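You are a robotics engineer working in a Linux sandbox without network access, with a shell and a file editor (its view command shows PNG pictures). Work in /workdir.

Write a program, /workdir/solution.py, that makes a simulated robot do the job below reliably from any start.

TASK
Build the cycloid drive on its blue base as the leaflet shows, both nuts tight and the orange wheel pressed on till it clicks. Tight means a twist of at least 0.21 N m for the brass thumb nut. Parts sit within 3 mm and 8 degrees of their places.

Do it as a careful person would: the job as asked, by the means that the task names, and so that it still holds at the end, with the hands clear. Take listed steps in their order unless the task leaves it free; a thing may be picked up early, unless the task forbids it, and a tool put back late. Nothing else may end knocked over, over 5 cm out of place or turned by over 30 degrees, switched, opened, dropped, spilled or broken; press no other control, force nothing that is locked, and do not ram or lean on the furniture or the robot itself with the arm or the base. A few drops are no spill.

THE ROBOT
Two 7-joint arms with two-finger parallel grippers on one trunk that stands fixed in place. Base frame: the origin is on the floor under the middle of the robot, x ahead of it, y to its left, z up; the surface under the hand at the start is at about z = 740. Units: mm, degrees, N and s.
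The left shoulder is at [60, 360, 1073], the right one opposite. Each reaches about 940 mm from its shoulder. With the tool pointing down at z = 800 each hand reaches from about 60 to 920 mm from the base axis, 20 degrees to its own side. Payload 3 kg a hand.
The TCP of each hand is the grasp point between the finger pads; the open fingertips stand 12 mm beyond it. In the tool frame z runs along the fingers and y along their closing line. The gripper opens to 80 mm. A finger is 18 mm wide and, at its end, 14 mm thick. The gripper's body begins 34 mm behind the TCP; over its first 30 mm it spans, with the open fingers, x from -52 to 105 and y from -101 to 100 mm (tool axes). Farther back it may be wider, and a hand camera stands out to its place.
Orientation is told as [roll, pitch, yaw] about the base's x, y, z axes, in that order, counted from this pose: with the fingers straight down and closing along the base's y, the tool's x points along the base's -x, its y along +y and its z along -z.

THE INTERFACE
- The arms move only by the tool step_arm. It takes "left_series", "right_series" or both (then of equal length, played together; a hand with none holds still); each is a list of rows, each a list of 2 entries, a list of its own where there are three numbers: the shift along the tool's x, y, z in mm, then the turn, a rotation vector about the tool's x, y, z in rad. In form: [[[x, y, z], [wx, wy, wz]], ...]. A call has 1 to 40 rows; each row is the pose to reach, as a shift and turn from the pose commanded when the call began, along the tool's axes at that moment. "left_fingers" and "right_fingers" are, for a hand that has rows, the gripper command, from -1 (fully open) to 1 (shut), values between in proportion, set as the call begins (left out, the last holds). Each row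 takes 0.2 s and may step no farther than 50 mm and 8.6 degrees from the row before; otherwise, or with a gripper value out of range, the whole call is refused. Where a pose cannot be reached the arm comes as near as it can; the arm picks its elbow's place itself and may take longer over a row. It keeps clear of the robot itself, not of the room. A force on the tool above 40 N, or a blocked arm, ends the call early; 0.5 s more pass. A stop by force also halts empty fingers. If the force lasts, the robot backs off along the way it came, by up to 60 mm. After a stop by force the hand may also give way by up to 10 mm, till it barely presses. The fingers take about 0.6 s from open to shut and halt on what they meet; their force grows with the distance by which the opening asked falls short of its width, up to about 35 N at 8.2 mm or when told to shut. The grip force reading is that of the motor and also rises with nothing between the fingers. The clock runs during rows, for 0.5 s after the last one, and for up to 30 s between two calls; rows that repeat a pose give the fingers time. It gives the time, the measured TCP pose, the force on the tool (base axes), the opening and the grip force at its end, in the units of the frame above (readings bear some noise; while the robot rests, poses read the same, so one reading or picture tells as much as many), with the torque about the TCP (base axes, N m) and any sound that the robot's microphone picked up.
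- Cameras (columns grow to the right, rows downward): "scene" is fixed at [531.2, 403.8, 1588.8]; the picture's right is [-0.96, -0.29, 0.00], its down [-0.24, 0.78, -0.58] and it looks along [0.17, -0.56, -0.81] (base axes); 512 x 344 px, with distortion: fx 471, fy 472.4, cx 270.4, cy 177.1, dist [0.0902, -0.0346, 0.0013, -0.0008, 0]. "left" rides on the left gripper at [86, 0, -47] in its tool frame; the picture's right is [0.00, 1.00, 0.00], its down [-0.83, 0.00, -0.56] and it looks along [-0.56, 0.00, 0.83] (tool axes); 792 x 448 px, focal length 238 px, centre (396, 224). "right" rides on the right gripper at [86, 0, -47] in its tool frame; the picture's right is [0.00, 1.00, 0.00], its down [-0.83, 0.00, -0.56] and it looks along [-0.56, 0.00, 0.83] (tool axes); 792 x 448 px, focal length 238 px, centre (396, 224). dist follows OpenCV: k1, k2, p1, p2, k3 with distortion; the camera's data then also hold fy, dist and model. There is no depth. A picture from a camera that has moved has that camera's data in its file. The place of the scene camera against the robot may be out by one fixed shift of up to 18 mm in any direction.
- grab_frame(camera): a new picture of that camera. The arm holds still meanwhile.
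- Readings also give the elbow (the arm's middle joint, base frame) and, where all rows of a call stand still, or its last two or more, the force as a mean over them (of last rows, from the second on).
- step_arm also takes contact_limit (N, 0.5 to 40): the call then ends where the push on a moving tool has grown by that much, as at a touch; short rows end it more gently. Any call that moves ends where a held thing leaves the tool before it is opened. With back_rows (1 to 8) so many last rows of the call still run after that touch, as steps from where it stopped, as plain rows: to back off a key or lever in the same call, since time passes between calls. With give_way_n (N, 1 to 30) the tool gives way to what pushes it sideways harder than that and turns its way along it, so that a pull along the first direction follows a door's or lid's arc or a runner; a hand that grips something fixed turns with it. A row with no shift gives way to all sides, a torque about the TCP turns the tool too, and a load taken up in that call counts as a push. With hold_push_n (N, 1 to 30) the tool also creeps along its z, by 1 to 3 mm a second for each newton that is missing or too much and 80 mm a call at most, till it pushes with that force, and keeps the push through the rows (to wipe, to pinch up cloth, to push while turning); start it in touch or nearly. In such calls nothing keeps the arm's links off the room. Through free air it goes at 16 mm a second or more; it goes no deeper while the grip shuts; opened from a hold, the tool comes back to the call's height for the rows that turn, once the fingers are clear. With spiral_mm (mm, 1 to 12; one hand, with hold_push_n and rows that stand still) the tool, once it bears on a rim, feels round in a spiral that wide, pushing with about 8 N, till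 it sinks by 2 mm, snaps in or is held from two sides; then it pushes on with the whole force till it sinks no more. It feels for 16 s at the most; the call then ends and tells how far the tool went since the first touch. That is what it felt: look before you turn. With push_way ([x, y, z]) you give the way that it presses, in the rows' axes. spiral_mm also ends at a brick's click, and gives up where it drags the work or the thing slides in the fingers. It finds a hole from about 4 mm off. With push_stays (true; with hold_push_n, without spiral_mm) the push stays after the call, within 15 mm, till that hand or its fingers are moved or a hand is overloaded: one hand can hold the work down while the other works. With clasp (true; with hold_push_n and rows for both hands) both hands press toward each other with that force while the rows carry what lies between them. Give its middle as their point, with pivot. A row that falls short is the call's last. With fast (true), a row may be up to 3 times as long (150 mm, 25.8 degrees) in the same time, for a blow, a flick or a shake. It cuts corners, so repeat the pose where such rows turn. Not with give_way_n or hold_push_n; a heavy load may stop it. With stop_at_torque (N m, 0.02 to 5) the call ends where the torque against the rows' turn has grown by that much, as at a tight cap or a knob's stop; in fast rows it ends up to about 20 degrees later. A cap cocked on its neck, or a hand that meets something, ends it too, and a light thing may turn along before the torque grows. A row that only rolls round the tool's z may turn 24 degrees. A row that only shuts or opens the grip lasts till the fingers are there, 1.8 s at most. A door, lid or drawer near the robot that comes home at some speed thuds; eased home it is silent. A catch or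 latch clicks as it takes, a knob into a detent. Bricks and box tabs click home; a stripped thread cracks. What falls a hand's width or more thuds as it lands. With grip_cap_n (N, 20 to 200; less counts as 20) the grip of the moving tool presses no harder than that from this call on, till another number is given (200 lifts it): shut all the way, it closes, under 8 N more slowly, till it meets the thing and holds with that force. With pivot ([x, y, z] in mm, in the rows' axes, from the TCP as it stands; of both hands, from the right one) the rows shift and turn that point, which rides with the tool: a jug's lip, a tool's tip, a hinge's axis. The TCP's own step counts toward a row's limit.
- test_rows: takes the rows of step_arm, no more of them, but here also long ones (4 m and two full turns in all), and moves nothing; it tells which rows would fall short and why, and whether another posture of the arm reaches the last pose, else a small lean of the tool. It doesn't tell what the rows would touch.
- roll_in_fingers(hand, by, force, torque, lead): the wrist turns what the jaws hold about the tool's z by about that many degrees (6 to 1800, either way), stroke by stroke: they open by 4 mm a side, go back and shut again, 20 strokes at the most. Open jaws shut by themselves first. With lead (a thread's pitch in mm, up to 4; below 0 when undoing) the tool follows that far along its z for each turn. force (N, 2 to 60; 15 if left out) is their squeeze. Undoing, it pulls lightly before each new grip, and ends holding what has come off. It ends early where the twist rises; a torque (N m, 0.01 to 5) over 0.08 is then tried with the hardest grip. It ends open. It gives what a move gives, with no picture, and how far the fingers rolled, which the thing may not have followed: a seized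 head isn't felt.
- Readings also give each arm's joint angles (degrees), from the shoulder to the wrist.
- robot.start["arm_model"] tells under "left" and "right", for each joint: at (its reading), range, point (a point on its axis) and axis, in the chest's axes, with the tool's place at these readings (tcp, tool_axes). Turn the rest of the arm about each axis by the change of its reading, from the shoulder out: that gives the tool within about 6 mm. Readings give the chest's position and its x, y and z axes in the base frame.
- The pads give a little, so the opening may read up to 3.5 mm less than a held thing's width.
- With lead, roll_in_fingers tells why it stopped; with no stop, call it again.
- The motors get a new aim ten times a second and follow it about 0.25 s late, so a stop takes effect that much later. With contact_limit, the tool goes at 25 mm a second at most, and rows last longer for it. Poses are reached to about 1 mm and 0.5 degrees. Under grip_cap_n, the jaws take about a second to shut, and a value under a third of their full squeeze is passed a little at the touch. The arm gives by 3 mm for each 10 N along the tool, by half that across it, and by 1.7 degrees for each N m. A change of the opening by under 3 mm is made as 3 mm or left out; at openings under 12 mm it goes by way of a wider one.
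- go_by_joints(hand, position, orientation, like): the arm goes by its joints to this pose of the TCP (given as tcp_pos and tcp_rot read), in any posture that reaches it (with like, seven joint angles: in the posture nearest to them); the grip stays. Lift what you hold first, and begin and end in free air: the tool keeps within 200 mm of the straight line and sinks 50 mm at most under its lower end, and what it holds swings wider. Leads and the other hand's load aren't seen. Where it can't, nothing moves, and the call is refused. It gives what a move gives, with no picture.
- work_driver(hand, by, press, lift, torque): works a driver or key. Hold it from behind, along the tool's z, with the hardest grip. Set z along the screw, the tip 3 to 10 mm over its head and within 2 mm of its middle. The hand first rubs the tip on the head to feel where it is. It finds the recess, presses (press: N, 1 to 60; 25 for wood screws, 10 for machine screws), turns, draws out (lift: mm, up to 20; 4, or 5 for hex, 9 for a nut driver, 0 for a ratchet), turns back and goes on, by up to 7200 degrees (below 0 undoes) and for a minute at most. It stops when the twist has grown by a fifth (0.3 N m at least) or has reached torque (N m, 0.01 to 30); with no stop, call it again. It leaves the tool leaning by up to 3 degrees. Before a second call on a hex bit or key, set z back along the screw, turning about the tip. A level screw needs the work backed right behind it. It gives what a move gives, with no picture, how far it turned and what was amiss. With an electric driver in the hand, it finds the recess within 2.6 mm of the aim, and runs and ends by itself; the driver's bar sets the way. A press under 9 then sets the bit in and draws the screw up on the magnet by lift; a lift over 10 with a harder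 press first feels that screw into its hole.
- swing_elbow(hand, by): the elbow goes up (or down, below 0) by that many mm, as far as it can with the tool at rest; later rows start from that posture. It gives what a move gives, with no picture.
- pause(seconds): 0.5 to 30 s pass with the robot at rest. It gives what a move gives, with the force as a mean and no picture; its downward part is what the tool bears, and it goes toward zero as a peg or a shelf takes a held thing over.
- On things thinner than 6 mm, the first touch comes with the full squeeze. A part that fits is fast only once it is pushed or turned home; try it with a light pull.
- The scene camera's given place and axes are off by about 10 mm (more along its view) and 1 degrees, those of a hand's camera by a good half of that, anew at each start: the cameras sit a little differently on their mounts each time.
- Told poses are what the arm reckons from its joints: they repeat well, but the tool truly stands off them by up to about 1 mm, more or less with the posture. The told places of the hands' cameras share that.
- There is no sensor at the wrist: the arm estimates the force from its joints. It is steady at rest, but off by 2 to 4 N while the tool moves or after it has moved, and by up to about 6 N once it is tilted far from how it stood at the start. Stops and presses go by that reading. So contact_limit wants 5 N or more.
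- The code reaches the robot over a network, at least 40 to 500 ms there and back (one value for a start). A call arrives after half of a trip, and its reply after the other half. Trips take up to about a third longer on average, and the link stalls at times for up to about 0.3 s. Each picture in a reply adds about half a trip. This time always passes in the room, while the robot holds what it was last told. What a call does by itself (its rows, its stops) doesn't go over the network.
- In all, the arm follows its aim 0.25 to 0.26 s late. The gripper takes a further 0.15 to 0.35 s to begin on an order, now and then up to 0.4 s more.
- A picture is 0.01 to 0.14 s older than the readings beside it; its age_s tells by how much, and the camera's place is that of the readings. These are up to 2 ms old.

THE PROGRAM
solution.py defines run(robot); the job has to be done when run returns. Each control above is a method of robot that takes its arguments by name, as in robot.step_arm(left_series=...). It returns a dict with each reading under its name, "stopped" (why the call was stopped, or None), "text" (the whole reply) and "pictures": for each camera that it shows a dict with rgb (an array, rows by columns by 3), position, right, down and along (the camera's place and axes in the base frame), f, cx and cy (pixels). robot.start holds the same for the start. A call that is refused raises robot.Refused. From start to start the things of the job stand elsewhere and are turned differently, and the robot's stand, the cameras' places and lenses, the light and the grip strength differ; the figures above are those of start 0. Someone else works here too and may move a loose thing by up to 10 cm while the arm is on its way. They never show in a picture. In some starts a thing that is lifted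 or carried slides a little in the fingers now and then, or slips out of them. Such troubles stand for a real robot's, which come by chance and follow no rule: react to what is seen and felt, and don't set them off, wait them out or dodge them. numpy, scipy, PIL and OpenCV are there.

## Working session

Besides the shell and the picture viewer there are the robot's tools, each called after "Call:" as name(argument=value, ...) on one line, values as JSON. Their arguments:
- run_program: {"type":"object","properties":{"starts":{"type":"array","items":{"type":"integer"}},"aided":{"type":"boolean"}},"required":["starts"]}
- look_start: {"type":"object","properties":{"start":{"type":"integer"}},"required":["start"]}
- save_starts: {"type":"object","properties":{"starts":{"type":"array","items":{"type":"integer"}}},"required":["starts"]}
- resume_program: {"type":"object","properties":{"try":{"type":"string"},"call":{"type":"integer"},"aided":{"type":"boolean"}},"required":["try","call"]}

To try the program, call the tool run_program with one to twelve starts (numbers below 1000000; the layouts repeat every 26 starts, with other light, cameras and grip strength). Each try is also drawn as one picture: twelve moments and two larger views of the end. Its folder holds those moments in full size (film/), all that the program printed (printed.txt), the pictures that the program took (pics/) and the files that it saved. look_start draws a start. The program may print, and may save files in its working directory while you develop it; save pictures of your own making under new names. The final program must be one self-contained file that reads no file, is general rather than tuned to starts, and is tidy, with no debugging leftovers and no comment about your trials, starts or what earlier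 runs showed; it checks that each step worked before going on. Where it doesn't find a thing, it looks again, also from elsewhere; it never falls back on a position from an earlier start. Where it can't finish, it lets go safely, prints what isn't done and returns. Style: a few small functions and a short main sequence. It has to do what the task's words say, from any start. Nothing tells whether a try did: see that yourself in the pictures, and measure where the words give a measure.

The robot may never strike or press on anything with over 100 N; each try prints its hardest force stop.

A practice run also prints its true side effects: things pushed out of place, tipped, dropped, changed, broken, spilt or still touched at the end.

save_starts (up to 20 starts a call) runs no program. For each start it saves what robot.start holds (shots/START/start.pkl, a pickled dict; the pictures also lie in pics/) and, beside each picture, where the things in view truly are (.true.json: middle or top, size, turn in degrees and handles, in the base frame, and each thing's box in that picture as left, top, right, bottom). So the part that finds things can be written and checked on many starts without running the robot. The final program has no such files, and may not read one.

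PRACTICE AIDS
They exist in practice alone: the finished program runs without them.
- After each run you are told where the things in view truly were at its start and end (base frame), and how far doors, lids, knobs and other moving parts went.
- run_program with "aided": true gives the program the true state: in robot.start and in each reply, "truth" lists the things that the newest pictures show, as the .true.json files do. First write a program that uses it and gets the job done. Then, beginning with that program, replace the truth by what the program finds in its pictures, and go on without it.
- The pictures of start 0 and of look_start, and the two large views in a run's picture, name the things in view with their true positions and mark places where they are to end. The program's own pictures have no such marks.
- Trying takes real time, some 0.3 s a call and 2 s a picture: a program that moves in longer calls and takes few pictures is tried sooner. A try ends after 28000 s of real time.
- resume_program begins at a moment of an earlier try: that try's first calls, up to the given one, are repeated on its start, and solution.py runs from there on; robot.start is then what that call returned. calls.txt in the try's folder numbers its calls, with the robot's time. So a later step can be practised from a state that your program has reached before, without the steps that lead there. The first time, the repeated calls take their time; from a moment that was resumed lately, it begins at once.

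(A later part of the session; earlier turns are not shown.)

Call:
run_program(starts=[37,38,40,35,39,33,42,48,51,29,31,32], aided=true)

```text
start 37: the program ran to its end; ended at 786 s after 488 calls; force stops 0; side effects: none; picture: runs/022_start37/film.png
truly, at the start (base frame, mm): ring roller middle [845.0, 65.0, 755.0], turned -90.0 degrees; ring roller middle [845.0, 13.0, 755.0], turned -90.0 degrees; ring roller middle [845.0, -39.0, 755.0], turned -90.0 degrees; ring roller middle [793.0, 65.0, 755.0], turned -90.0 degrees; ring roller middle [793.0, 13.0, 755.0], turned -90.0 degrees; ring roller middle [793.0, -39.0, 755.0], turned -90.0 degrees; bridge spacer middle [735.0, 65.0, 759.0], turned -90.0 degrees; bridge spacer middle [735.0, 13.0, 759.0], turned -90.0 degrees; eccentric cam middle [735.0, -39.0, 755.0], turned -90.0 degrees; cam bearing middle [635.0, 60.0, 754.0], turned 180.0 degrees; lobed disc middle [818.0, -376.0, 755.0], turned -75.0 degrees; output hub middle [717.0, -375.0, 771.0], turned -90.0 degrees; bearing bridge middle [640.0, -175.0, 760.0], turned -90.0 degrees; top bearing middle [643.0, -331.0, 751.0], turned 64.0 degrees; brass thumb nut middle [630.0, 0.0, 753.0], turned 180.0 degrees; brass thumb nut middle [670.0, -50.0, 753.0], turned 180.0 degrees
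truly, at the end (base frame, mm): ring roller middle [744.0, -175.0, 805.0], turned -61.0 degrees; ring roller middle [768.0, -215.0, 805.0], turned -40.0 degrees; ring roller middle [767.0, -135.0, 805.0], turned 63.0 degrees; bridge spacer middle [791.0, -245.0, 809.0], turned -144.0 degrees; bridge spacer middle [790.0, -105.0, 809.0], turned -98.0 degrees; lobed disc middle [793.0, -173.0, 805.0], turned -160.0 degrees; output hub middle [791.0, -175.0, 823.0], turned -160.0 degrees; bearing bridge middle [790.0, -175.0, 825.0], turned -90.0 degrees; top bearing middle [791.0, -175.0, 829.0], turned 124.0 degrees; brass thumb nut middle [790.0, -105.0, 837.0], turned -124.0 degrees; output wheel middle [791.0, -175.0, 844.0], turned 36.0 degrees; yellow wiping cloth middle [637.0, -577.0, 758.0], its own corners [[712.0, -525.0, 745.0], [578.0, -519.0, 745.0], [574.0, -632.0, 745.0], [696.0, -636.0, 745.0]], 30% lying open; blue t-shirt middle [722.0, 279.0, 756.0], its own corners (two of the hem, then the upper outer ends) [[564.0, 375.0, 763.0], [870.0, 415.0, 765.0], [878.0, 243.0, 768.0], [564.0, 232.0, 781.0]], the middle of its top edge [717.0, 147.0, 766.0], 45% lying open; shirt basket middle [720.0, 280.0, 765.0], turned -90.0 degrees; folded orange t-shirt middle [762.0, 564.0, 750.0], turned -91.0 degrees; green wiping cloth middle [780.0, -574.0, 760.0], its own corners [[831.0, -496.0, 745.0], [712.0, -497.0, 745.0], [710.0, -648.0, 750.0], [845.0, -634.0, 745.0]], 32% lying open
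Trying again: something is in the way at the lobed disc.
The nut bore a twist of 0.41 N m.
The nut bore a twist of 0.37 N m.
Trying again: the fingers did not shut on the wheel.
The drive is built.

start 38: the program ran to its end; ended at 847 s after 473 calls; force stops 0; side effects: none; picture: runs/022_start38/film.png
truly, at the start (base frame, mm): ring roller middle [845.0, 65.0, 755.0], turned -90.0 degrees; ring roller middle [845.0, 13.0, 755.0], turned -90.0 degrees; ring roller middle [845.0, -39.0, 755.0], turned -90.0 degrees; ring roller middle [793.0, 65.0, 755.0], turned -90.0 degrees; ring roller middle [793.0, 13.0, 755.0], turned -90.0 degrees; ring roller middle [793.0, -39.0, 755.0], turned -90.0 degrees; bridge spacer middle [735.0, 65.0, 759.0], turned -90.0 degrees; bridge spacer middle [735.0, 13.0, 759.0], turned -90.0 degrees; eccentric cam middle [735.0, -39.0, 755.0], turned -90.0 degrees; cam bearing middle [635.0, 60.0, 754.0], turned -180.0 degrees; lobed disc middle [844.0, -361.0, 755.0], turned -122.0 degrees; output hub middle [709.0, -331.0, 771.0], turned -96.0 degrees; bearing bridge middle [640.0, -175.0, 760.0], turned -90.0 degrees; top bearing middle [699.0, -213.0, 751.0], turned -33.0 degrees; brass thumb nut middle [630.0, 0.0, 753.0], turned -180.0 degrees; brass thumb nut middle [670.0, -50.0, 753.0], turned -180.0 degrees
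truly, at the end (base frame, mm): ring roller middle [744.0, -175.0, 805.0], turned -64.0 degrees; ring roller middle [767.0, -214.0, 805.0], turned -38.0 degrees; ring roller middle [767.0, -134.0, 805.0], turned 66.0 degrees; ring roller middle [813.0, -134.0, 805.0], turned -5.0 degrees; ring roller middle [836.0, -174.0, 805.0], turned -87.0 degrees; bridge spacer middle [790.0, -245.0, 809.0], turned -148.0 degrees; bridge spacer middle [790.0, -105.0, 809.0], turned -99.0 degrees; lobed disc middle [793.0, -177.0, 805.0], turned -13.0 degrees; output hub middle [790.0, -174.0, 823.0], turned -157.0 degrees; bearing bridge middle [790.0, -175.0, 825.0], turned -90.0 degrees; top bearing middle [790.0, -175.0, 829.0], turned -20.0 degrees; brass thumb nut middle [790.0, -244.0, 837.0], turned -73.0 degrees; brass thumb nut middle [790.0, -104.0, 837.0], turned -104.0 degrees; output wheel middle [790.0, -174.0, 844.0], turned -53.0 degrees; yellow wiping cloth middle [638.0, -577.0, 758.0], its own corners [[713.0, -524.0, 745.0], [578.0, -519.0, 745.0], [574.0, -632.0, 745.0], [696.0, -635.0, 745.0]], 30% lying open; blue t-shirt middle [722.0, 279.0, 756.0], its own corners (two of the hem, then the upper outer ends) [[564.0, 376.0, 763.0], [869.0, 416.0, 765.0], [878.0, 243.0, 768.0], [564.0, 233.0, 781.0]], the middle of its top edge [717.0, 147.0, 766.0], 45% lying open
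Trying again: the fingers did not shut on the roller.
The nut bore a twist of 0.43 N m.
The nut bore a twist of 0.40 N m.
The drive is built.

start 40: the program ran to its end; ended at 828 s after 474 calls; force stops 0; side effects: none; picture: runs/022_start40/film.png
truly, at the start (base frame, mm): ring roller middle [845.0, 65.0, 755.0], turned -90.0 degrees; ring roller middle [845.0, 13.0, 755.0], turned -90.0 degrees; ring roller middle [845.0, -39.0, 755.0], turned -90.0 degrees; ring roller middle [793.0, 65.0, 755.0], turned -90.0 degrees; ring roller middle [793.0, 13.0, 755.0], turned -90.0 degrees; ring roller middle [793.0, -39.0, 755.0], turned -90.0 degrees; bridge spacer middle [735.0, 65.0, 759.0], turned -90.0 degrees; bridge spacer middle [735.0, 13.0, 759.0], turned -90.0 degrees; eccentric cam middle [735.0, -39.0, 755.0], turned -90.0 degrees; cam bearing middle [635.0, 60.0, 754.0], turned 180.0 degrees; lobed disc middle [818.0, -376.0, 755.0], turned -75.0 degrees; output hub middle [717.0, -417.0, 771.0], turned -9.0 degrees; bearing bridge middle [640.0, -175.0, 760.0], turned -90.0 degrees; top bearing middle [600.0, -307.0, 751.0], turned 140.0 degrees; brass thumb nut middle [630.0, 0.0, 753.0], turned 180.0 degrees; brass thumb nut middle [670.0, -50.0, 753.0], turned 180.0 degrees
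truly, at the end (base frame, mm): ring roller middle [745.0, -175.0, 805.0], turned -58.0 degrees; ring roller middle [768.0, -214.0, 805.0], turned -33.0 degrees; ring roller middle [813.0, -215.0, 805.0], turned -177.0 degrees; ring roller middle [768.0, -135.0, 805.0], turned 77.0 degrees; ring roller middle [837.0, -175.0, 805.0], turned -130.0 degrees; bridge spacer middle [791.0, -245.0, 809.0], turned -86.0 degrees; bridge spacer middle [791.0, -104.0, 809.0], turned -38.0 degrees; lobed disc middle [792.0, -175.0, 805.0], turned -88.0 degrees; output hub middle [791.0, -175.0, 823.0], turned 56.0 degrees; bearing bridge middle [791.0, -175.0, 825.0], turned -90.0 degrees; top bearing middle [791.0, -175.0, 829.0], turned 140.0 degrees; brass thumb nut middle [790.0, -245.0, 837.0], turned -83.0 degrees; brass thumb nut middle [791.0, -105.0, 837.0], turned -127.0 degrees; output wheel middle [791.0, -175.0, 844.0], turned -165.0 degrees; yellow wiping cloth middle [637.0, -577.0, 758.0], its own corners [[712.0, -525.0, 745.0], [578.0, -519.0, 745.0], [574.0, -632.0, 745.0], [696.0, -636.0, 745.0]], 30% lying open; blue t-shirt middle [722.0, 279.0, 756.0], its own corners (two of the hem, then the upper outer ends) [[564.0, 375.0, 763.0], [870.0, 415.0, 765.0], [878.0, 243.0, 768.0], [564.0, 232.0, 781.0]], the middle of its top edge [717.0, 147.0, 766.0], 45% lying open
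The nut bore a twist of 0.44 N m.
The nut bore a twist of 0.46 N m.
The drive is built.

start 35: the program ran to its end; ended at 729 s after 453 calls; force stops 0; side effects: none; picture: runs/022_start35/film.png
truly, at the start (base frame, mm): ring roller middle [845.0, 65.0, 755.0], turned -90.0 degrees; ring roller middle [845.0, 13.0, 755.0], turned -90.0 degrees; ring roller middle [845.0, -39.0, 755.0], turned -90.0 degrees; ring roller middle [793.0, 65.0, 755.0], turned -90.0 degrees; ring roller middle [793.0, 13.0, 755.0], turned -90.0 degrees; ring roller middle [793.0, -39.0, 755.0], turned -90.0 degrees; bridge spacer middle [735.0, 65.0, 759.0], turned -90.0 degrees; bridge spacer middle [735.0, 13.0, 759.0], turned -90.0 degrees; eccentric cam middle [735.0, -39.0, 755.0], turned -90.0 degrees; cam bearing middle [635.0, 60.0, 754.0], turned 180.0 degrees; lobed disc middle [834.0, -342.0, 755.0], turned -25.0 degrees; output hub middle [715.0, -422.0, 771.0], turned -164.0 degrees; bearing bridge middle [640.0, -175.0, 760.0], turned -90.0 degrees; top bearing middle [639.0, -324.0, 751.0], turned 121.0 degrees; brass thumb nut middle [630.0, 0.0, 753.0], turned 180.0 degrees; brass thumb nut middle [670.0, -50.0, 753.0], turned 180.0 degrees
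truly, at the end (base frame, mm): ring roller middle [745.0, -175.0, 805.0], turned -64.0 degrees; ring roller middle [767.0, -215.0, 805.0], turned 138.0 degrees; ring roller middle [768.0, -136.0, 805.0], turned -178.0 degrees; bridge spacer middle [790.0, -246.0, 809.0], turned -144.0 degrees; bridge spacer middle [792.0, -106.0, 809.0], turned -99.0 degrees; lobed disc middle [791.0, -175.0, 805.0], turned -91.0 degrees; output hub middle [791.0, -176.0, 823.0], turned 124.0 degrees; bearing bridge middle [791.0, -175.0, 825.0], turned -91.0 degrees; top bearing middle [791.0, -176.0, 829.0], turned 176.0 degrees; brass thumb nut middle [791.0, -106.0, 837.0], turned -125.0 degrees; output wheel middle [791.0, -176.0, 844.0], turned -91.0 degrees; yellow wiping cloth middle [637.0, -577.0, 758.0], its own corners [[712.0, -525.0, 745.0], [578.0, -519.0, 745.0], [574.0, -632.0, 745.0], [696.0, -636.0, 745.0]], 30% lying open; blue t-shirt middle [722.0, 279.0, 756.0], its own corners (two of the hem, then the upper outer ends) [[564.0, 375.0, 763.0], [870.0, 415.0, 765.0], [878.0, 243.0, 768.0], [564.0, 232.0, 781.0]], the middle of its top edge [717.0, 147.0, 766.0], 45% lying open; shirt basket middle [720.0, 280.0, 765.0], turned -90.0 degrees; green wiping cloth middle [780.0, -574.0, 760.0], its own corners [[831.0, -496.0, 745.0], [712.0, -497.0, 745.0], [710.0, -648.0, 750.0], [845.0, -634.0, 745.0]], 32% lying open; cloth tray middle [775.0, -570.0, 755.0], turned -90.0 degrees
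The nut bore a twist of 0.43 N m.
The nut bore a twist of 0.51 N m.
The drive is built.

start 39: the program ran to its end; ended at 787 s after 405 calls; force stops 0; side effects: none; picture: runs/022_start39/film.png
truly, at the start (base frame, mm): ring roller middle [845.0, -35.0, 755.0], turned -90.0 degrees; ring roller middle [845.0, -87.0, 755.0], turned -90.0 degrees; ring roller middle [845.0, -139.0, 755.0], turned -90.0 degrees; ring roller middle [793.0, -35.0, 755.0], turned -90.0 degrees; ring roller middle [793.0, -87.0, 755.0], turned -90.0 degrees; ring roller middle [793.0, -139.0, 755.0], turned -90.0 degrees; bridge spacer middle [735.0, -35.0, 759.0], turned -90.0 degrees; bridge spacer middle [735.0, -87.0, 759.0], turned -90.0 degrees; eccentric cam middle [735.0, -139.0, 755.0], turned -90.0 degrees; cam bearing middle [635.0, -40.0, 754.0], turned 180.0 degrees; lobed disc middle [840.0, -449.0, 755.0], turned -113.0 degrees; output hub middle [726.0, -514.0, 771.0], turned 46.0 degrees; bearing bridge middle [640.0, -275.0, 760.0], turned -90.0 degrees; top bearing middle [653.0, -395.0, 751.0], turned 75.0 degrees; brass thumb nut middle [630.0, -100.0, 753.0], turned 180.0 degrees; brass thumb nut middle [670.0, -150.0, 753.0], turned 180.0 degrees
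truly, at the end (base frame, mm): ring roller middle [744.0, -276.0, 805.0], turned -118.0 degrees; ring roller middle [767.0, -316.0, 805.0], turned -26.0 degrees; ring roller middle [767.0, -236.0, 805.0], turned -113.0 degrees; ring roller middle [813.0, -315.0, 805.0], turned -68.0 degrees; ring roller middle [812.0, -236.0, 805.0], turned -39.0 degrees; ring roller middle [835.0, -276.0, 805.0], turned -126.0 degrees; bridge spacer middle [790.0, -347.0, 809.0], turned -93.0 degrees; bridge spacer middle [789.0, -206.0, 809.0], turned -89.0 degrees; eccentric cam middle [793.0, -276.0, 805.0], turned -93.0 degrees; cam bearing middle [793.0, -276.0, 804.0], turned -116.0 degrees; lobed disc middle [793.0, -279.0, 805.0], turned -17.0 degrees; output hub middle [790.0, -276.0, 823.0], turned -18.0 degrees; bearing bridge middle [790.0, -277.0, 825.0], turned -90.0 degrees; top bearing middle [790.0, -276.0, 829.0], turned 136.0 degrees; brass thumb nut middle [790.0, -346.0, 837.0], turned -81.0 degrees; brass thumb nut middle [789.0, -206.0, 837.0], turned -117.0 degrees
The nut bore a twist of 0.39 N m.
The nut bore a twist of 0.40 N m.
The drive is built.

start 33: the program ran to its end; ended at 990 s after 546 calls; force stops 0; side effects: none; picture: runs/022_start33/film.png
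truly, at the start (base frame, mm): ring roller middle [845.0, 165.0, 755.0], turned -90.0 degrees; ring roller middle [845.0, 113.0, 755.0], turned -90.0 degrees; ring roller middle [845.0, 61.0, 755.0], turned -90.0 degrees; ring roller middle [793.0, 165.0, 755.0], turned -90.0 degrees; ring roller middle [793.0, 113.0, 755.0], turned -90.0 degrees; ring roller middle [793.0, 61.0, 755.0], turned -90.0 degrees; bridge spacer middle [735.0, 165.0, 759.0], turned -90.0 degrees; bridge spacer middle [735.0, 113.0, 759.0], turned -90.0 degrees; eccentric cam middle [735.0, 61.0, 755.0], turned -90.0 degrees; cam bearing middle [635.0, 160.0, 754.0], turned 180.0 degrees; lobed disc middle [818.0, -276.0, 755.0], turned -75.0 degrees; output hub middle [717.0, -275.0, 771.0], turned -90.0 degrees; bearing bridge middle [640.0, -75.0, 760.0], turned -90.0 degrees; top bearing middle [729.0, -192.0, 751.0], turned 75.0 degrees; brass thumb nut middle [630.0, 100.0, 753.0], turned 180.0 degrees; brass thumb nut middle [670.0, 50.0, 753.0], turned 180.0 degrees
truly, at the end (base frame, mm): ring roller middle [745.0, -75.0, 805.0], turned -82.0 degrees; ring roller middle [768.0, -115.0, 805.0], turned 90.0 degrees; ring roller middle [814.0, -115.0, 805.0], turned -35.0 degrees; ring roller middle [768.0, -35.0, 805.0], turned -86.0 degrees; ring roller middle [814.0, -35.0, 805.0], turned -16.0 degrees; ring roller middle [837.0, -75.0, 805.0], turned 35.0 degrees; bridge spacer middle [791.0, -145.0, 809.0], turned -108.0 degrees; bridge spacer middle [791.0, -5.0, 809.0], turned -96.0 degrees; lobed disc middle [792.0, -75.0, 805.0], turned -90.0 degrees; output hub middle [792.0, -75.0, 823.0], turned -90.0 degrees; bearing bridge middle [791.0, -75.0, 825.0], turned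 -90.0 degrees; top bearing middle [791.0, -75.0, 829.0], turned 60.0 degrees; brass thumb nut middle [791.0, -145.0, 837.0], turned -73.0 degrees; brass thumb nut middle [791.0, -5.0, 837.0], turned -174.0 degrees; output wheel middle [792.0, -75.0, 844.0], turned 115.0 degrees; yellow wiping cloth middle [637.0, -477.0, 758.0], its own corners [[713.0, -425.0, 745.0], [578.0, -419.0, 745.0], [574.0, -532.0, 745.0], [696.0, -536.0, 745.0]], 30% lying open
The nut bore a twist of 0.47 N m.
The nut bore a twist of 0.26 N m.
The drive is built.

start 42: the program ran to its end; ended at 806 s after 425 calls; force stops 0; side effects: none; picture: runs/022_start42/film.png
truly, at the start (base frame, mm): ring roller middle [845.0, -35.0, 755.0], turned -90.0 degrees; ring roller middle [845.0, -87.0, 755.0], turned -90.0 degrees; ring roller middle [845.0, -139.0, 755.0], turned -90.0 degrees; ring roller middle [793.0, -35.0, 755.0], turned -90.0 degrees; ring roller middle [793.0, -87.0, 755.0], turned -90.0 degrees; ring roller middle [793.0, -139.0, 755.0], turned -90.0 degrees; bridge spacer middle [735.0, -35.0, 759.0], turned -90.0 degrees; bridge spacer middle [735.0, -87.0, 759.0], turned -90.0 degrees; eccentric cam middle [735.0, -139.0, 755.0], turned -90.0 degrees; cam bearing middle [635.0, -40.0, 754.0], turned 180.0 degrees; lobed disc middle [804.0, -490.0, 755.0], turned -3.0 degrees; output hub middle [717.0, -475.0, 771.0], turned -90.0 degrees; bearing bridge middle [640.0, -275.0, 760.0], turned -90.0 degrees; top bearing middle [635.0, -410.0, 751.0], turned 180.0 degrees; brass thumb nut middle [630.0, -100.0, 753.0], turned 180.0 degrees; brass thumb nut middle [670.0, -150.0, 753.0], turned 180.0 degrees
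truly, at the end (base frame, mm): ring roller middle [745.0, -276.0, 805.0], turned -77.0 degrees; ring roller middle [768.0, -316.0, 805.0], turned -78.0 degrees; ring roller middle [767.0, -237.0, 805.0], turned -114.0 degrees; ring roller middle [814.0, -316.0, 805.0], turned -66.0 degrees; ring roller middle [813.0, -236.0, 805.0], turned -38.0 degrees; ring roller middle [836.0, -276.0, 805.0], turned -125.0 degrees; bridge spacer middle [791.0, -347.0, 809.0], turned -87.0 degrees; bridge spacer middle [790.0, -206.0, 809.0], turned -46.0 degrees; eccentric cam middle [794.0, -276.0, 805.0], turned -86.0 degrees; cam bearing middle [794.0, -276.0, 804.0], turned -115.0 degrees; lobed disc middle [793.0, -277.0, 805.0], turned -19.0 degrees; output hub middle [791.0, -276.0, 823.0], turned -18.0 degrees; bearing bridge middle [791.0, -276.0, 825.0], turned -89.0 degrees; top bearing middle [791.0, -276.0, 829.0], turned -179.0 degrees; brass thumb nut middle [791.0, -346.0, 837.0], turned -74.0 degrees; brass thumb nut middle [790.0, -206.0, 837.0], turned -105.0 degrees
Trying again: the fingers did not shut on the roller.
The nut bore a twist of 0.26 N m.
The nut bore a twist of 0.34 N m.
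The drive is built.

start 48: the program ran to its end; ended at 900 s after 550 calls; force stops 0; side effects: none; picture: runs/022_start48/film.png
truly, at the start (base frame, mm): ring roller middle [845.0, 115.0, 755.0], turned -90.0 degrees; ring roller middle [845.0, 63.0, 755.0], turned -90.0 degrees; ring roller middle [845.0, 11.0, 755.0], turned -90.0 degrees; ring roller middle [793.0, 115.0, 755.0], turned -90.0 degrees; ring roller middle [793.0, 63.0, 755.0], turned -90.0 degrees; ring roller middle [793.0, 11.0, 755.0], turned -90.0 degrees; bridge spacer middle [735.0, 115.0, 759.0], turned -90.0 degrees; bridge spacer middle [735.0, 63.0, 759.0], turned -90.0 degrees; eccentric cam middle [735.0, 11.0, 755.0], turned -90.0 degrees; cam bearing middle [635.0, 110.0, 754.0], turned 180.0 degrees; lobed disc middle [829.0, -276.0, 755.0], turned -57.0 degrees; output hub middle [717.0, -325.0, 771.0], turned -90.0 degrees; bearing bridge middle [640.0, -125.0, 760.0], turned -90.0 degrees; top bearing middle [823.0, -387.0, 751.0], turned -23.0 degrees; brass thumb nut middle [630.0, 50.0, 753.0], turned 180.0 degrees; brass thumb nut middle [670.0, 0.0, 753.0], turned 180.0 degrees
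truly, at the end (base frame, mm): ring roller middle [745.0, -126.0, 805.0], turned 24.0 degrees; ring roller middle [768.0, -166.0, 805.0], turned 110.0 degrees; ring roller middle [814.0, -165.0, 805.0], turned -34.0 degrees; ring roller middle [767.0, -86.0, 805.0], turned -86.0 degrees; ring roller middle [837.0, -125.0, 805.0], turned -141.0 degrees; bridge spacer middle [791.0, -196.0, 809.0], turned -95.0 degrees; bridge spacer middle [790.0, -55.0, 809.0], turned -50.0 degrees; lobed disc middle [792.0, -125.0, 805.0], turned -89.0 degrees; output hub middle [791.0, -125.0, 823.0], turned -89.0 degrees; bearing bridge middle [791.0, -126.0, 825.0], turned -90.0 degrees; top bearing middle [791.0, -126.0, 829.0], turned -112.0 degrees; brass thumb nut middle [791.0, -195.0, 837.0], turned -77.0 degrees; brass thumb nut middle [790.0, -55.0, 837.0], turned -98.0 degrees; output wheel middle [791.0, -125.0, 844.0], turned -91.0 degrees; yellow wiping cloth middle [638.0, -527.0, 758.0], its own corners [[713.0, -474.0, 745.0], [578.0, -469.0, 745.0], [574.0, -582.0, 745.0], [696.0, -585.0, 745.0]], 30% lying open; blue t-shirt middle [722.0, 329.0, 756.0], its own corners (two of the hem, then the upper outer ends) [[564.0, 426.0, 763.0], [869.0, 466.0, 765.0], [878.0, 293.0, 768.0], [564.0, 283.0, 781.0]], the middle of its top edge [717.0, 197.0, 766.0], 45% lying open
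Trying again: the fingers did not shut on the roller.
Trying again: the nut left the fingers.
The nut bore a twist of 0.34 N m.
The nut bore a twist of 0.30 N m.
The drive is built.

start 51: the program ran to its end; ended at 818 s after 460 calls; force stops 0; side effects: none; picture: runs/022_start51/film.png
truly, at the start (base frame, mm): ring roller middle [845.0, 65.0, 755.0], turned -90.0 degrees; ring roller middle [845.0, 13.0, 755.0], turned -90.0 degrees; ring roller middle [845.0, -39.0, 755.0], turned -90.0 degrees; ring roller middle [793.0, 65.0, 755.0], turned -90.0 degrees; ring roller middle [793.0, 13.0, 755.0], turned -90.0 degrees; ring roller middle [793.0, -39.0, 755.0], turned -90.0 degrees; bridge spacer middle [735.0, 65.0, 759.0], turned -90.0 degrees; bridge spacer middle [735.0, 13.0, 759.0], turned -90.0 degrees; eccentric cam middle [735.0, -39.0, 755.0], turned -90.0 degrees; cam bearing middle [635.0, 60.0, 754.0], turned 180.0 degrees; lobed disc middle [839.0, -361.0, 755.0], turned 30.0 degrees; output hub middle [721.0, -394.0, 771.0], turned 95.0 degrees; bearing bridge middle [640.0, -175.0, 760.0], turned -90.0 degrees; top bearing middle [607.0, -292.0, 751.0], turned 149.0 degrees; brass thumb nut middle [630.0, 0.0, 753.0], turned 180.0 degrees; brass thumb nut middle [670.0, -50.0, 753.0], turned 180.0 degrees
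truly, at the end (base frame, mm): ring roller middle [745.0, -175.0, 805.0], turned -63.0 degrees; ring roller middle [768.0, -215.0, 805.0], turned -35.0 degrees; ring roller middle [813.0, -215.0, 805.0], turned -178.0 degrees; ring roller middle [767.0, -135.0, 805.0], turned 66.0 degrees; bridge spacer middle [791.0, -246.0, 809.0], turned -146.0 degrees; bridge spacer middle [790.0, -105.0, 809.0], turned -98.0 degrees; lobed disc middle [795.0, -177.0, 805.0], turned 58.0 degrees; output hub middle [791.0, -175.0, 823.0], turned 59.0 degrees; bearing bridge middle [791.0, -175.0, 825.0], turned -90.0 degrees; top bearing middle [791.0, -175.0, 829.0], turned 158.0 degrees; brass thumb nut middle [790.0, -105.0, 837.0], turned -97.0 degrees; output wheel middle [791.0, -175.0, 844.0], turned -78.0 degrees; yellow wiping cloth middle [638.0, -577.0, 758.0], its own corners [[713.0, -524.0, 745.0], [578.0, -519.0, 745.0], [574.0, -632.0, 745.0], [696.0, -635.0, 745.0]], 30% lying open; blue t-shirt middle [722.0, 279.0, 756.0], its own corners (two of the hem, then the upper outer ends) [[564.0, 376.0, 763.0], [869.0, 416.0, 765.0], [878.0, 243.0, 768.0], [564.0, 233.0, 781.0]], the middle of its top edge [717.0, 147.0, 766.0], 45% lying open; shirt basket middle [720.0, 280.0, 765.0], turned -90.0 degrees; green wiping cloth middle [780.0, -573.0, 760.0], its own corners [[832.0, -496.0, 745.0], [713.0, -497.0, 745.0], [710.0, -648.0, 750.0], [845.0, -634.0, 745.0]], 32% lying open
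The nut bore a twist of 0.27 N m.
The nut bore a twist of 0.32 N m.
The drive is built.

start 29: the program ran to its end; ended at 830 s after 471 calls; force stops 0; side effects: none; picture: runs/022_start29/film.png
truly, at the start (base frame, mm): ring roller middle [845.0, 65.0, 755.0], turned -90.0 degrees; ring roller middle [845.0, 13.0, 755.0], turned -90.0 degrees; ring roller middle [845.0, -39.0, 755.0], turned -90.0 degrees; ring roller middle [793.0, 65.0, 755.0], turned -90.0 degrees; ring roller middle [793.0, 13.0, 755.0], turned -90.0 degrees; ring roller middle [793.0, -39.0, 755.0], turned -90.0 degrees; bridge spacer middle [735.0, 65.0, 759.0], turned -90.0 degrees; bridge spacer middle [735.0, 13.0, 759.0], turned -90.0 degrees; eccentric cam middle [735.0, -39.0, 755.0], turned -90.0 degrees; cam bearing middle [635.0, 60.0, 754.0], turned 180.0 degrees; lobed disc middle [818.0, -376.0, 755.0], turned -75.0 degrees; output hub middle [717.0, -375.0, 771.0], turned -90.0 degrees; bearing bridge middle [640.0, -175.0, 760.0], turned -90.0 degrees; top bearing middle [761.0, -300.0, 751.0], turned 173.0 degrees; brass thumb nut middle [630.0, 0.0, 753.0], turned 180.0 degrees; brass thumb nut middle [670.0, -50.0, 753.0], turned 180.0 degrees
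truly, at the end (base frame, mm): ring roller middle [743.0, -175.0, 805.0], turned -64.0 degrees; ring roller middle [766.0, -215.0, 805.0], turned -29.0 degrees; ring roller middle [812.0, -215.0, 805.0], turned -176.0 degrees; ring roller middle [767.0, -136.0, 805.0], turned -172.0 degrees; ring roller middle [812.0, -136.0, 805.0], turned 2.0 degrees; ring roller middle [835.0, -176.0, 805.0], turned -132.0 degrees; bridge spacer middle [789.0, -245.0, 809.0], turned -88.0 degrees; bridge spacer middle [790.0, -105.0, 809.0], turned -46.0 degrees; lobed disc middle [790.0, -175.0, 805.0], turned -92.0 degrees; output hub middle [790.0, -176.0, 823.0], turned -94.0 degrees; bearing bridge middle [790.0, -175.0, 825.0], turned -91.0 degrees; top bearing middle [790.0, -176.0, 829.0], turned 145.0 degrees; brass thumb nut middle [789.0, -246.0, 837.0], turned -74.0 degrees; brass thumb nut middle [790.0, -106.0, 837.0], turned -100.0 degrees; output wheel middle [790.0, -176.0, 844.0], turned -50.0 degrees; yellow wiping cloth middle [637.0, -577.0, 758.0], its own corners [[712.0, -525.0, 745.0], [578.0, -519.0, 745.0], [574.0, -632.0, 745.0], [696.0, -636.0, 745.0]], 30% lying open
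The nut bore a twist of 0.33 N m.
The nut bore a twist of 0.29 N m.
The drive is built.

start 31: the program ran to its end; ended at 769 s after 444 calls; force stops 0; side effects: none; picture: runs/022_start31/film.png
truly, at the start (base frame, mm): ring roller middle [845.0, 65.0, 755.0], turned -90.0 degrees; ring roller middle [845.0, 13.0, 755.0], turned -90.0 degrees; ring roller middle [845.0, -39.0, 755.0], turned -90.0 degrees; ring roller middle [793.0, 65.0, 755.0], turned -90.0 degrees; ring roller middle [793.0, 13.0, 755.0], turned -90.0 degrees; ring roller middle [793.0, -39.0, 755.0], turned -90.0 degrees; bridge spacer middle [735.0, 65.0, 759.0], turned -90.0 degrees; bridge spacer middle [735.0, 13.0, 759.0], turned -90.0 degrees; eccentric cam middle [735.0, -39.0, 755.0], turned -90.0 degrees; cam bearing middle [635.0, 60.0, 754.0], turned 180.0 degrees; lobed disc middle [818.0, -376.0, 755.0], turned -75.0 degrees; output hub middle [717.0, -375.0, 771.0], turned -90.0 degrees; bearing bridge middle [640.0, -175.0, 760.0], turned -90.0 degrees; top bearing middle [625.0, -315.0, 751.0], turned 123.0 degrees; brass thumb nut middle [630.0, 0.0, 753.0], turned 180.0 degrees; brass thumb nut middle [670.0, -50.0, 753.0], turned 180.0 degrees
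truly, at the end (base frame, mm): ring roller middle [745.0, -175.0, 805.0], turned -64.0 degrees; ring roller middle [768.0, -215.0, 805.0], turned -30.0 degrees; ring roller middle [768.0, -135.0, 805.0], turned -172.0 degrees; bridge spacer middle [791.0, -245.0, 809.0], turned -87.0 degrees; bridge spacer middle [792.0, -105.0, 809.0], turned -46.0 degrees; lobed disc middle [792.0, -175.0, 805.0], turned -90.0 degrees; output hub middle [791.0, -175.0, 823.0], turned -20.0 degrees; bearing bridge middle [791.0, -175.0, 825.0], turned -90.0 degrees; top bearing middle [791.0, -175.0, 829.0], turned 122.0 degrees; brass thumb nut middle [791.0, -105.0, 837.0], turned -128.0 degrees; output wheel middle [791.0, -175.0, 844.0], turned -175.0 degrees; yellow wiping cloth middle [637.0, -577.0, 758.0], its own corners [[712.0, -525.0, 745.0], [578.0, -519.0, 745.0], [574.0, -632.0, 745.0], [696.0, -636.0, 745.0]], 30% lying open; blue t-shirt middle [722.0, 279.0, 756.0], its own corners (two of the hem, then the upper outer ends) [[564.0, 375.0, 763.0], [870.0, 415.0, 765.0], [878.0, 243.0, 768.0], [564.0, 232.0, 781.0]], the middle of its top edge [717.0, 147.0, 766.0], 45% lying open; shirt basket middle [720.0, 280.0, 765.0], turned -90.0 degrees; green wiping cloth middle [780.0, -574.0, 760.0], its own corners [[831.0, -496.0, 745.0], [712.0, -497.0, 745.0], [710.0, -648.0, 750.0], [845.0, -634.0, 745.0]], 32% lying open; cloth tray middle [775.0, -570.0, 755.0], turned -90.0 degrees
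The nut bore a twist of 0.31 N m.
The nut bore a twist of 0.33 N m.
The drive is built.

start 32: the program ran to its end; ended at 809 s after 476 calls; force stops 0; side effects: none; picture: runs/022_start32/film.png
truly, at the start (base frame, mm): ring roller middle [845.0, 65.0, 755.0], turned -90.0 degrees; ring roller middle [845.0, 13.0, 755.0], turned -90.0 degrees; ring roller middle [845.0, -39.0, 755.0], turned -90.0 degrees; ring roller middle [793.0, 65.0, 755.0], turned -90.0 degrees; ring roller middle [793.0, 13.0, 755.0], turned -90.0 degrees; ring roller middle [793.0, -39.0, 755.0], turned -90.0 degrees; bridge spacer middle [735.0, 65.0, 759.0], turned -90.0 degrees; bridge spacer middle [735.0, 13.0, 759.0], turned -90.0 degrees; eccentric cam middle [735.0, -39.0, 755.0], turned -90.0 degrees; cam bearing middle [635.0, 60.0, 754.0], turned 180.0 degrees; lobed disc middle [743.0, -318.0, 755.0], turned 91.0 degrees; output hub middle [708.0, -424.0, 771.0], turned 90.0 degrees; bearing bridge middle [640.0, -175.0, 760.0], turned -90.0 degrees; top bearing middle [646.0, -334.0, 751.0], turned 97.0 degrees; brass thumb nut middle [630.0, 0.0, 753.0], turned 180.0 degrees; brass thumb nut middle [670.0, -50.0, 753.0], turned 180.0 degrees
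truly, at the end (base frame, mm): ring roller middle [745.0, -175.0, 805.0], turned -64.0 degrees; ring roller middle [767.0, -215.0, 805.0], turned -43.0 degrees; ring roller middle [768.0, -135.0, 805.0], turned -173.0 degrees; ring roller middle [813.0, -135.0, 805.0], turned 4.0 degrees; ring roller middle [836.0, -175.0, 805.0], turned -133.0 degrees; bridge spacer middle [790.0, -245.0, 809.0], turned -87.0 degrees; bridge spacer middle [791.0, -105.0, 809.0], turned -14.0 degrees; lobed disc middle [796.0, -173.0, 805.0], turned 125.0 degrees; output hub middle [791.0, -175.0, 823.0], turned 125.0 degrees; bearing bridge middle [791.0, -175.0, 825.0], turned -90.0 degrees; brass thumb nut middle [790.0, -245.0, 837.0], turned -72.0 degrees; brass thumb nut middle [790.0, -105.0, 837.0], turned -105.0 degrees; output wheel middle [791.0, -175.0, 844.0], turned -90.0 degrees; yellow wiping cloth middle [637.0, -577.0, 758.0], its own corners [[712.0, -525.0, 745.0], [578.0, -519.0, 745.0], [574.0, -632.0, 745.0], [696.0, -636.0, 745.0]], 30% lying open; blue t-shirt middle [722.0, 279.0, 756.0], its own corners (two of the hem, then the upper outer ends) [[564.0, 375.0, 763.0], [870.0, 415.0, 765.0], [878.0, 243.0, 768.0], [564.0, 232.0, 781.0]], the middle of its top edge [717.0, 147.0, 766.0], 45% lying open; shirt basket middle [720.0, 280.0, 765.0], turned -90.0 degrees
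The nut bore a twist of 0.26 N m.
The nut bore a twist of 0.26 N m.
The drive is built.
```

```bash
cd /workdir; python dev/sum.py 022; cat dev/nuts.py; for r in runs/022_*; do echo $r; python dev/nuts.py ${r#runs/} 2>&1 | tail -2 | cut -c1-200; done
```

```text
022_start29 .. |cam |camb |rol2 C(-1.9,-3.6,s0.99) |rol2 C(-1.3,-4.9,s1.0) SPIRAL |rol C(-1.5,-3.9,s0.88) |rol C(-2.3,-5.1,s0.93) i:1.7 |lob C(-1.2,0.3,s0.76) |hub pins3.43 |spa |spa B(-0.3,1.2,s0.65) S(0.6,-0.0,-0.9,y0.0,s0.45) |bri |top |nut B(-1.5,-1.4,s0.61) |nut |whe C(-1.7,0.2,s0.82) SPIRAL <snap>
022_start31 .. |cam SPIRAL |camb |rol2 |rol2 C(-1.1,-5.4,s0.99) SPIRAL |rol C(-1.0,-5.5,s1.0) i:1.7 |rol C(-0.8,-6.0,s1.0) |lob |hub pins4.19 |spa |spa S(0.5,0.1,-0.8,y0.0,s0.58) |bri H(0.2,y-3.6,s0.63) |top |nut H(-7.9,y0.0,s0.77) |nut B(1.1,-0.1,s0.52) |whe <snap>
022_start32 .. |cam C(-6.0,-0.8,s0.01) |camb |rol SPIRAL |rol H(-1.7,y0.0,s0.3) SPIRAL |rol2 |rol2 C(0.9,-4.0,s0.96) |lob C(0.1,0.1,s0.71) |hub pins4.55 |spa |spa B(-0.5,-1.2,s0.59) |bri C(0.5,0.3,s0.82) B(-0.3,1.4,s0.53) |top |nut B(-1.0,-1.3,s0.57) |nut B(1.3,0.9,s0.44) B(-0.2,1.6,s0.59) |whe <snap>
022_start33 .. |cam SPIRAL |camb C(-0.1,-0.7,s0.8) SPIRAL |rol H(0.8,y0.0,s0.26) SPIRAL |rol SPIRAL |rol S(-0.1,0.2,-1.4,y0.0,s0.82) |rol2 SPIRAL |rol C(-1.1,-3.2,s0.98) |lob |hub pins6.20 |spa i:1.3 S(-0.7,-0.6,-1.4,y0.0,s0.76) |spa |bri C(0.8,0.7,s0.81) |top |nut |nut H(-2.3,y0.0,s0.49) B(-0.1,1.5,s0.54) |whe <snap>
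022_start35 .. |cam |camb i:1.0 |rol2 H(-2.2,y0.0,s0.39) |rol SPIRAL |rol2 |rol |lob C(-0.2,-0.0,s0.78) |hub pins7.02 |spa |spa B(-0.0,-1.0,s0.49) SPIRAL |bri |top |nut B(0.2,-1.0,s0.62) |nut |whe SPIRAL <snap>
022_start37 .. |cam |camb SPIRAL |rol SPIRAL |rol2 |rol SPIRAL |rol SPIRAL |rol C(-0.2,-3.3,s0.97) |lob .. |lob |hub pins4.95 |spa S(0.4,-0.0,-0.8,y0.0,s0.57) |spa |bri C(-0.3,0.2,s0.83) |top |nut |nut B(0.2,1.2,s0.6) |whe .. |whe <snap>
022_start38 .. |cam |camb |rol .. |rol2 SPIRAL |rol2 |rol2 C(-0.2,-3.5,s0.92) |lob |hub pins4.49 |spa S(0.0,-0.0,-0.1,y0.0,s0.46) |spa |bri |top |nut |nut B(-0.1,1.3,s0.52) |whe SPIRAL i:3.4 SPIRAL <snap>
022_start39 .. |cam |camb |rol2 H(-1.9,y0.0,s0.57) |rol C(-1.0,-3.3,s1.0) |rol2 B(-0.1,-1.1,s0.88) |rol C(-2.2,-4.0,s1.0) SPIRAL |lob |hub pins5.02 |spa |spa |bri C(-0.2,0.6,s0.79) |top |nut B(-1.4,-1.2,s0.61) |nut B(1.0,0.4,s0.57) B(-0.3,1.3,s0.68) |whe <snap>
022_start40 ....... |cam SPIRAL |camb |rol2 H(1.6,y0.0,s0.46) |rol SPIRAL |rol B(-1.1,-0.1,s0.81) |rol C(-2.1,-3.3,s0.99) SPIRAL |rol C(-1.7,-3.5,s0.95) |lob i:1.1 S(0.4,-0.6,0.1,y3.4,s0.83) |hub pins5.84 |spa |spa S(0.5,-0.0,-1.0,y0.0,s0.51) |bri NONE ... C(-0.1,0.5,s0.67) |top |nut C(-0.8,-0.2,s0.84) B(1.4,0.0,s0.51) |nut |whe C(-0.8,3.0,s0.87) <snap>
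022_start42 .. |cam |camb SPIRAL |rol i:1.1 |rol2 C(-0.9,-3.6,s0.97) |rol SPIRAL |rol C(-1.5,-3.4,s0.98) .. |rol C(-1.5,-3.3,s0.99) SPIRAL |rol C(-2.1,-4.8,s1.0) |lob |hub pins6.60 |spa SPIRAL |spa S(0.1,-0.0,-1.6,y0.0,s0.68) |bri |top |nut B(0.8,-1.6,s0.52) B(-1.2,-0.4,s0.61) |nut |whe <snap>
022_start48 .. |cam |camb |rol i:1.7 |rol C(3.0,-9.7,s0.68) .. |rol i:1.5 |rol SPIRAL S(-0.1,0.2,-1.3,y0.0,s0.87) |rol2 C(4.9,-4.8,s0.03) |rol i:1.9 |lob |hub pins4.69 |spa |spa B(-0.6,-1.4,s0.73) |bri C(-0.5,-1.0,s0.75) |top |nut SLIP@331 .. |nut SPIRAL i:2.0 B(-0.3,-1.6,s0.62) |nut H(-2.9,y0.0,s0.56) B(1.0,1.2,s0.6) |whe SPIRAL <snap>
022_start51 .. |cam C(1.2,-4.8,s0.0) |camb |rol2 H(1.6,y0.0,s0.46) |rol2 i:1.2 |rol2 |lob B(-0.2,1.1,s0.84) |hub pins7.34 |spa S(0.1,-0.1,-0.5,y0.0,s0.53) |spa |bri |top |nut B(-1.3,-0.8,s0.59) |nut B(1.1,0.7,s0.59) |whe SPIRAL <snap>
exec(open('/workdir/dev/lv.py').read())
import sys
for f in sorted(sum((glob.glob(f'runs/{a}*/log.txt') for a in sys.argv[1:]),[])):
    run=f.split('/')[1]; S=pickle.load(open(f'runs/{run}/shots.pkl','rb')); lines=open(f).read().split('# MOUNT nut')[1:]
    for part in lines:
        part=part.split('# MOUNT')[0]; sh=re.findall(r'shot (\d+) (\w+)',part)
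        ins=[int(i) for i,t in sh if t=='insert']; 
        if not ins or not S[ins[0]]['truth']: continue
        d=S[ins[0]]; n0=[x for x in d['truth'] if 'nut' in x['name'] and x['centre'][2]>860]; b0=[x['yaw'] for x in d['truth'] if 'bearing bridge' in x['name']]
        e=[int(i) for i,t in sh if t=='seated']
        n1=e and [x for x in S[e[0]]['truth'] if 'nut' in x['name'] and gap(x['centre'],d['pos'])<9]; b1=e and [x['yaw'] for x in S[e[0]]['truth'] if 'bearing bridge' in x['name']]
        g=re.findall(r" take .* (\S+) *$",part,re.M); il=re.search(r'# insert 0 (\S+)',part)[1]; z=re.findall(r'\d+ \S+ r insert .*?\] \[',part)[-1].split(',')[-1][:6]
        print(run,part[:9],'grip',g[-1],'left',il,z,'wrings',part.count('# wring'),n0 and n0[0]['yaw'],n1 and n1[0]['yaw'],'over',n0 and n1 and wrap(n0[0]['yaw']-b0[0]+20-n1[0]['yaw']+b1[0]))
runs/022_start29
022_start29  [  0.  - grip 29.9 left -0.21  849.2 wrings 0 -80.0 -74.0 over 13.0
022_start29  [ 0.  70 grip 30.1 left -0.58  849.4 wrings 0 -108.0 -100.0 over 12.0
runs/022_start31
022_start31  [  0.  - grip 33.1 left -0.34  857.9 wrings 0 -80.0 -74.0 over 14.0
022_start31  [ 0.  70 grip 33.2 left -0.04  850.4 wrings 0 -124.0 -128.0 over 24.0
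runs/022_start32
022_start32  [  0.  - grip 26.3 left -0.43  849.7 wrings 0 -80.0 -72.0 over 12.0
022_start32  [ 0.  70 grip 26.1 left -0.20  850.3 wrings 0 -112.0 -105.0 over 13.0
runs/022_start33
022_start33  [  0.  - grip 31.0 left -0.47  850.6 wrings 0 -80.0 -73.0 over 12.0
022_start33  [ 0.  70 grip 31.1 left -1.17  852.9 wrings 0 -180.0 -174.0 over 15.0
runs/022_start35
022_start35  [  0.  - grip 37.6 left -0.08  849.8 wrings 0 -80.0 -80.0 over 20.0
022_start35  [ 0.  70 grip 37.9 left -0.08  849.8 wrings 0 -124.0 -125.0 over 21.0
runs/022_start37
022_start37  [  0.  - grip 34.5 left 0.30  850.0 wrings 0 -80.0 -78.0 over 18.0
022_start37  [ 0.  70 grip 34.2 left 0.12  849.9 wrings 0 -125.0 -124.0 over 19.0
runs/022_start38
022_start38  [  0.  - grip 30.5 left -0.35  849.4 wrings 0 -80.0 -73.0 over 13.0
022_start38  [ 0.  70 grip 31.2 left 0.09  849.5 wrings 0 -112.0 -104.0 over 12.0
runs/022_start39
022_start39  [  0.  - grip 35.1 left -0.25  849.2 wrings 0 -80.0 -81.0 over 21.0
022_start39  [ 0.  70 grip 35.5 left -0.09  849.5 wrings 0 -116.0 -117.0 over 21.0
runs/022_start40
022_start40  [  0.  - grip 39.1 left -0.73  850.2 wrings 0 -80.0 -83.0 over 23.0
022_start40  [ 0.  70 grip 38.9 left -0.51  849.7 wrings 0 -124.0 -127.0 over 23.0
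runs/022_start42
022_start42  [  0.  - grip 31.2 left -0.31  850.2 wrings 0 -80.0 -74.0 over 15.0
022_start42  [ 0.  70 grip 31.1 left -0.23  850.3 wrings 0 -112.0 -105.0 over 13.0
runs/022_start48
022_start48  [  0.  - grip 31.0 left 2.00  852.6 wrings 0 -81.0 -77.0 over 16.0
022_start48  [ 0.  70 grip 31.2 left -0.86  852.5 wrings 0 -105.0 -98.0 over 13.0
runs/022_start51
022_start51  [  0.  - grip 32.2 left -0.32  849.5 wrings 0 -80.0 -76.0 over 16.0
022_start51  [ 0.  70 grip 31.6 left -0.33  850.0 wrings 0 -104.0 -97.0 over 13.0
```

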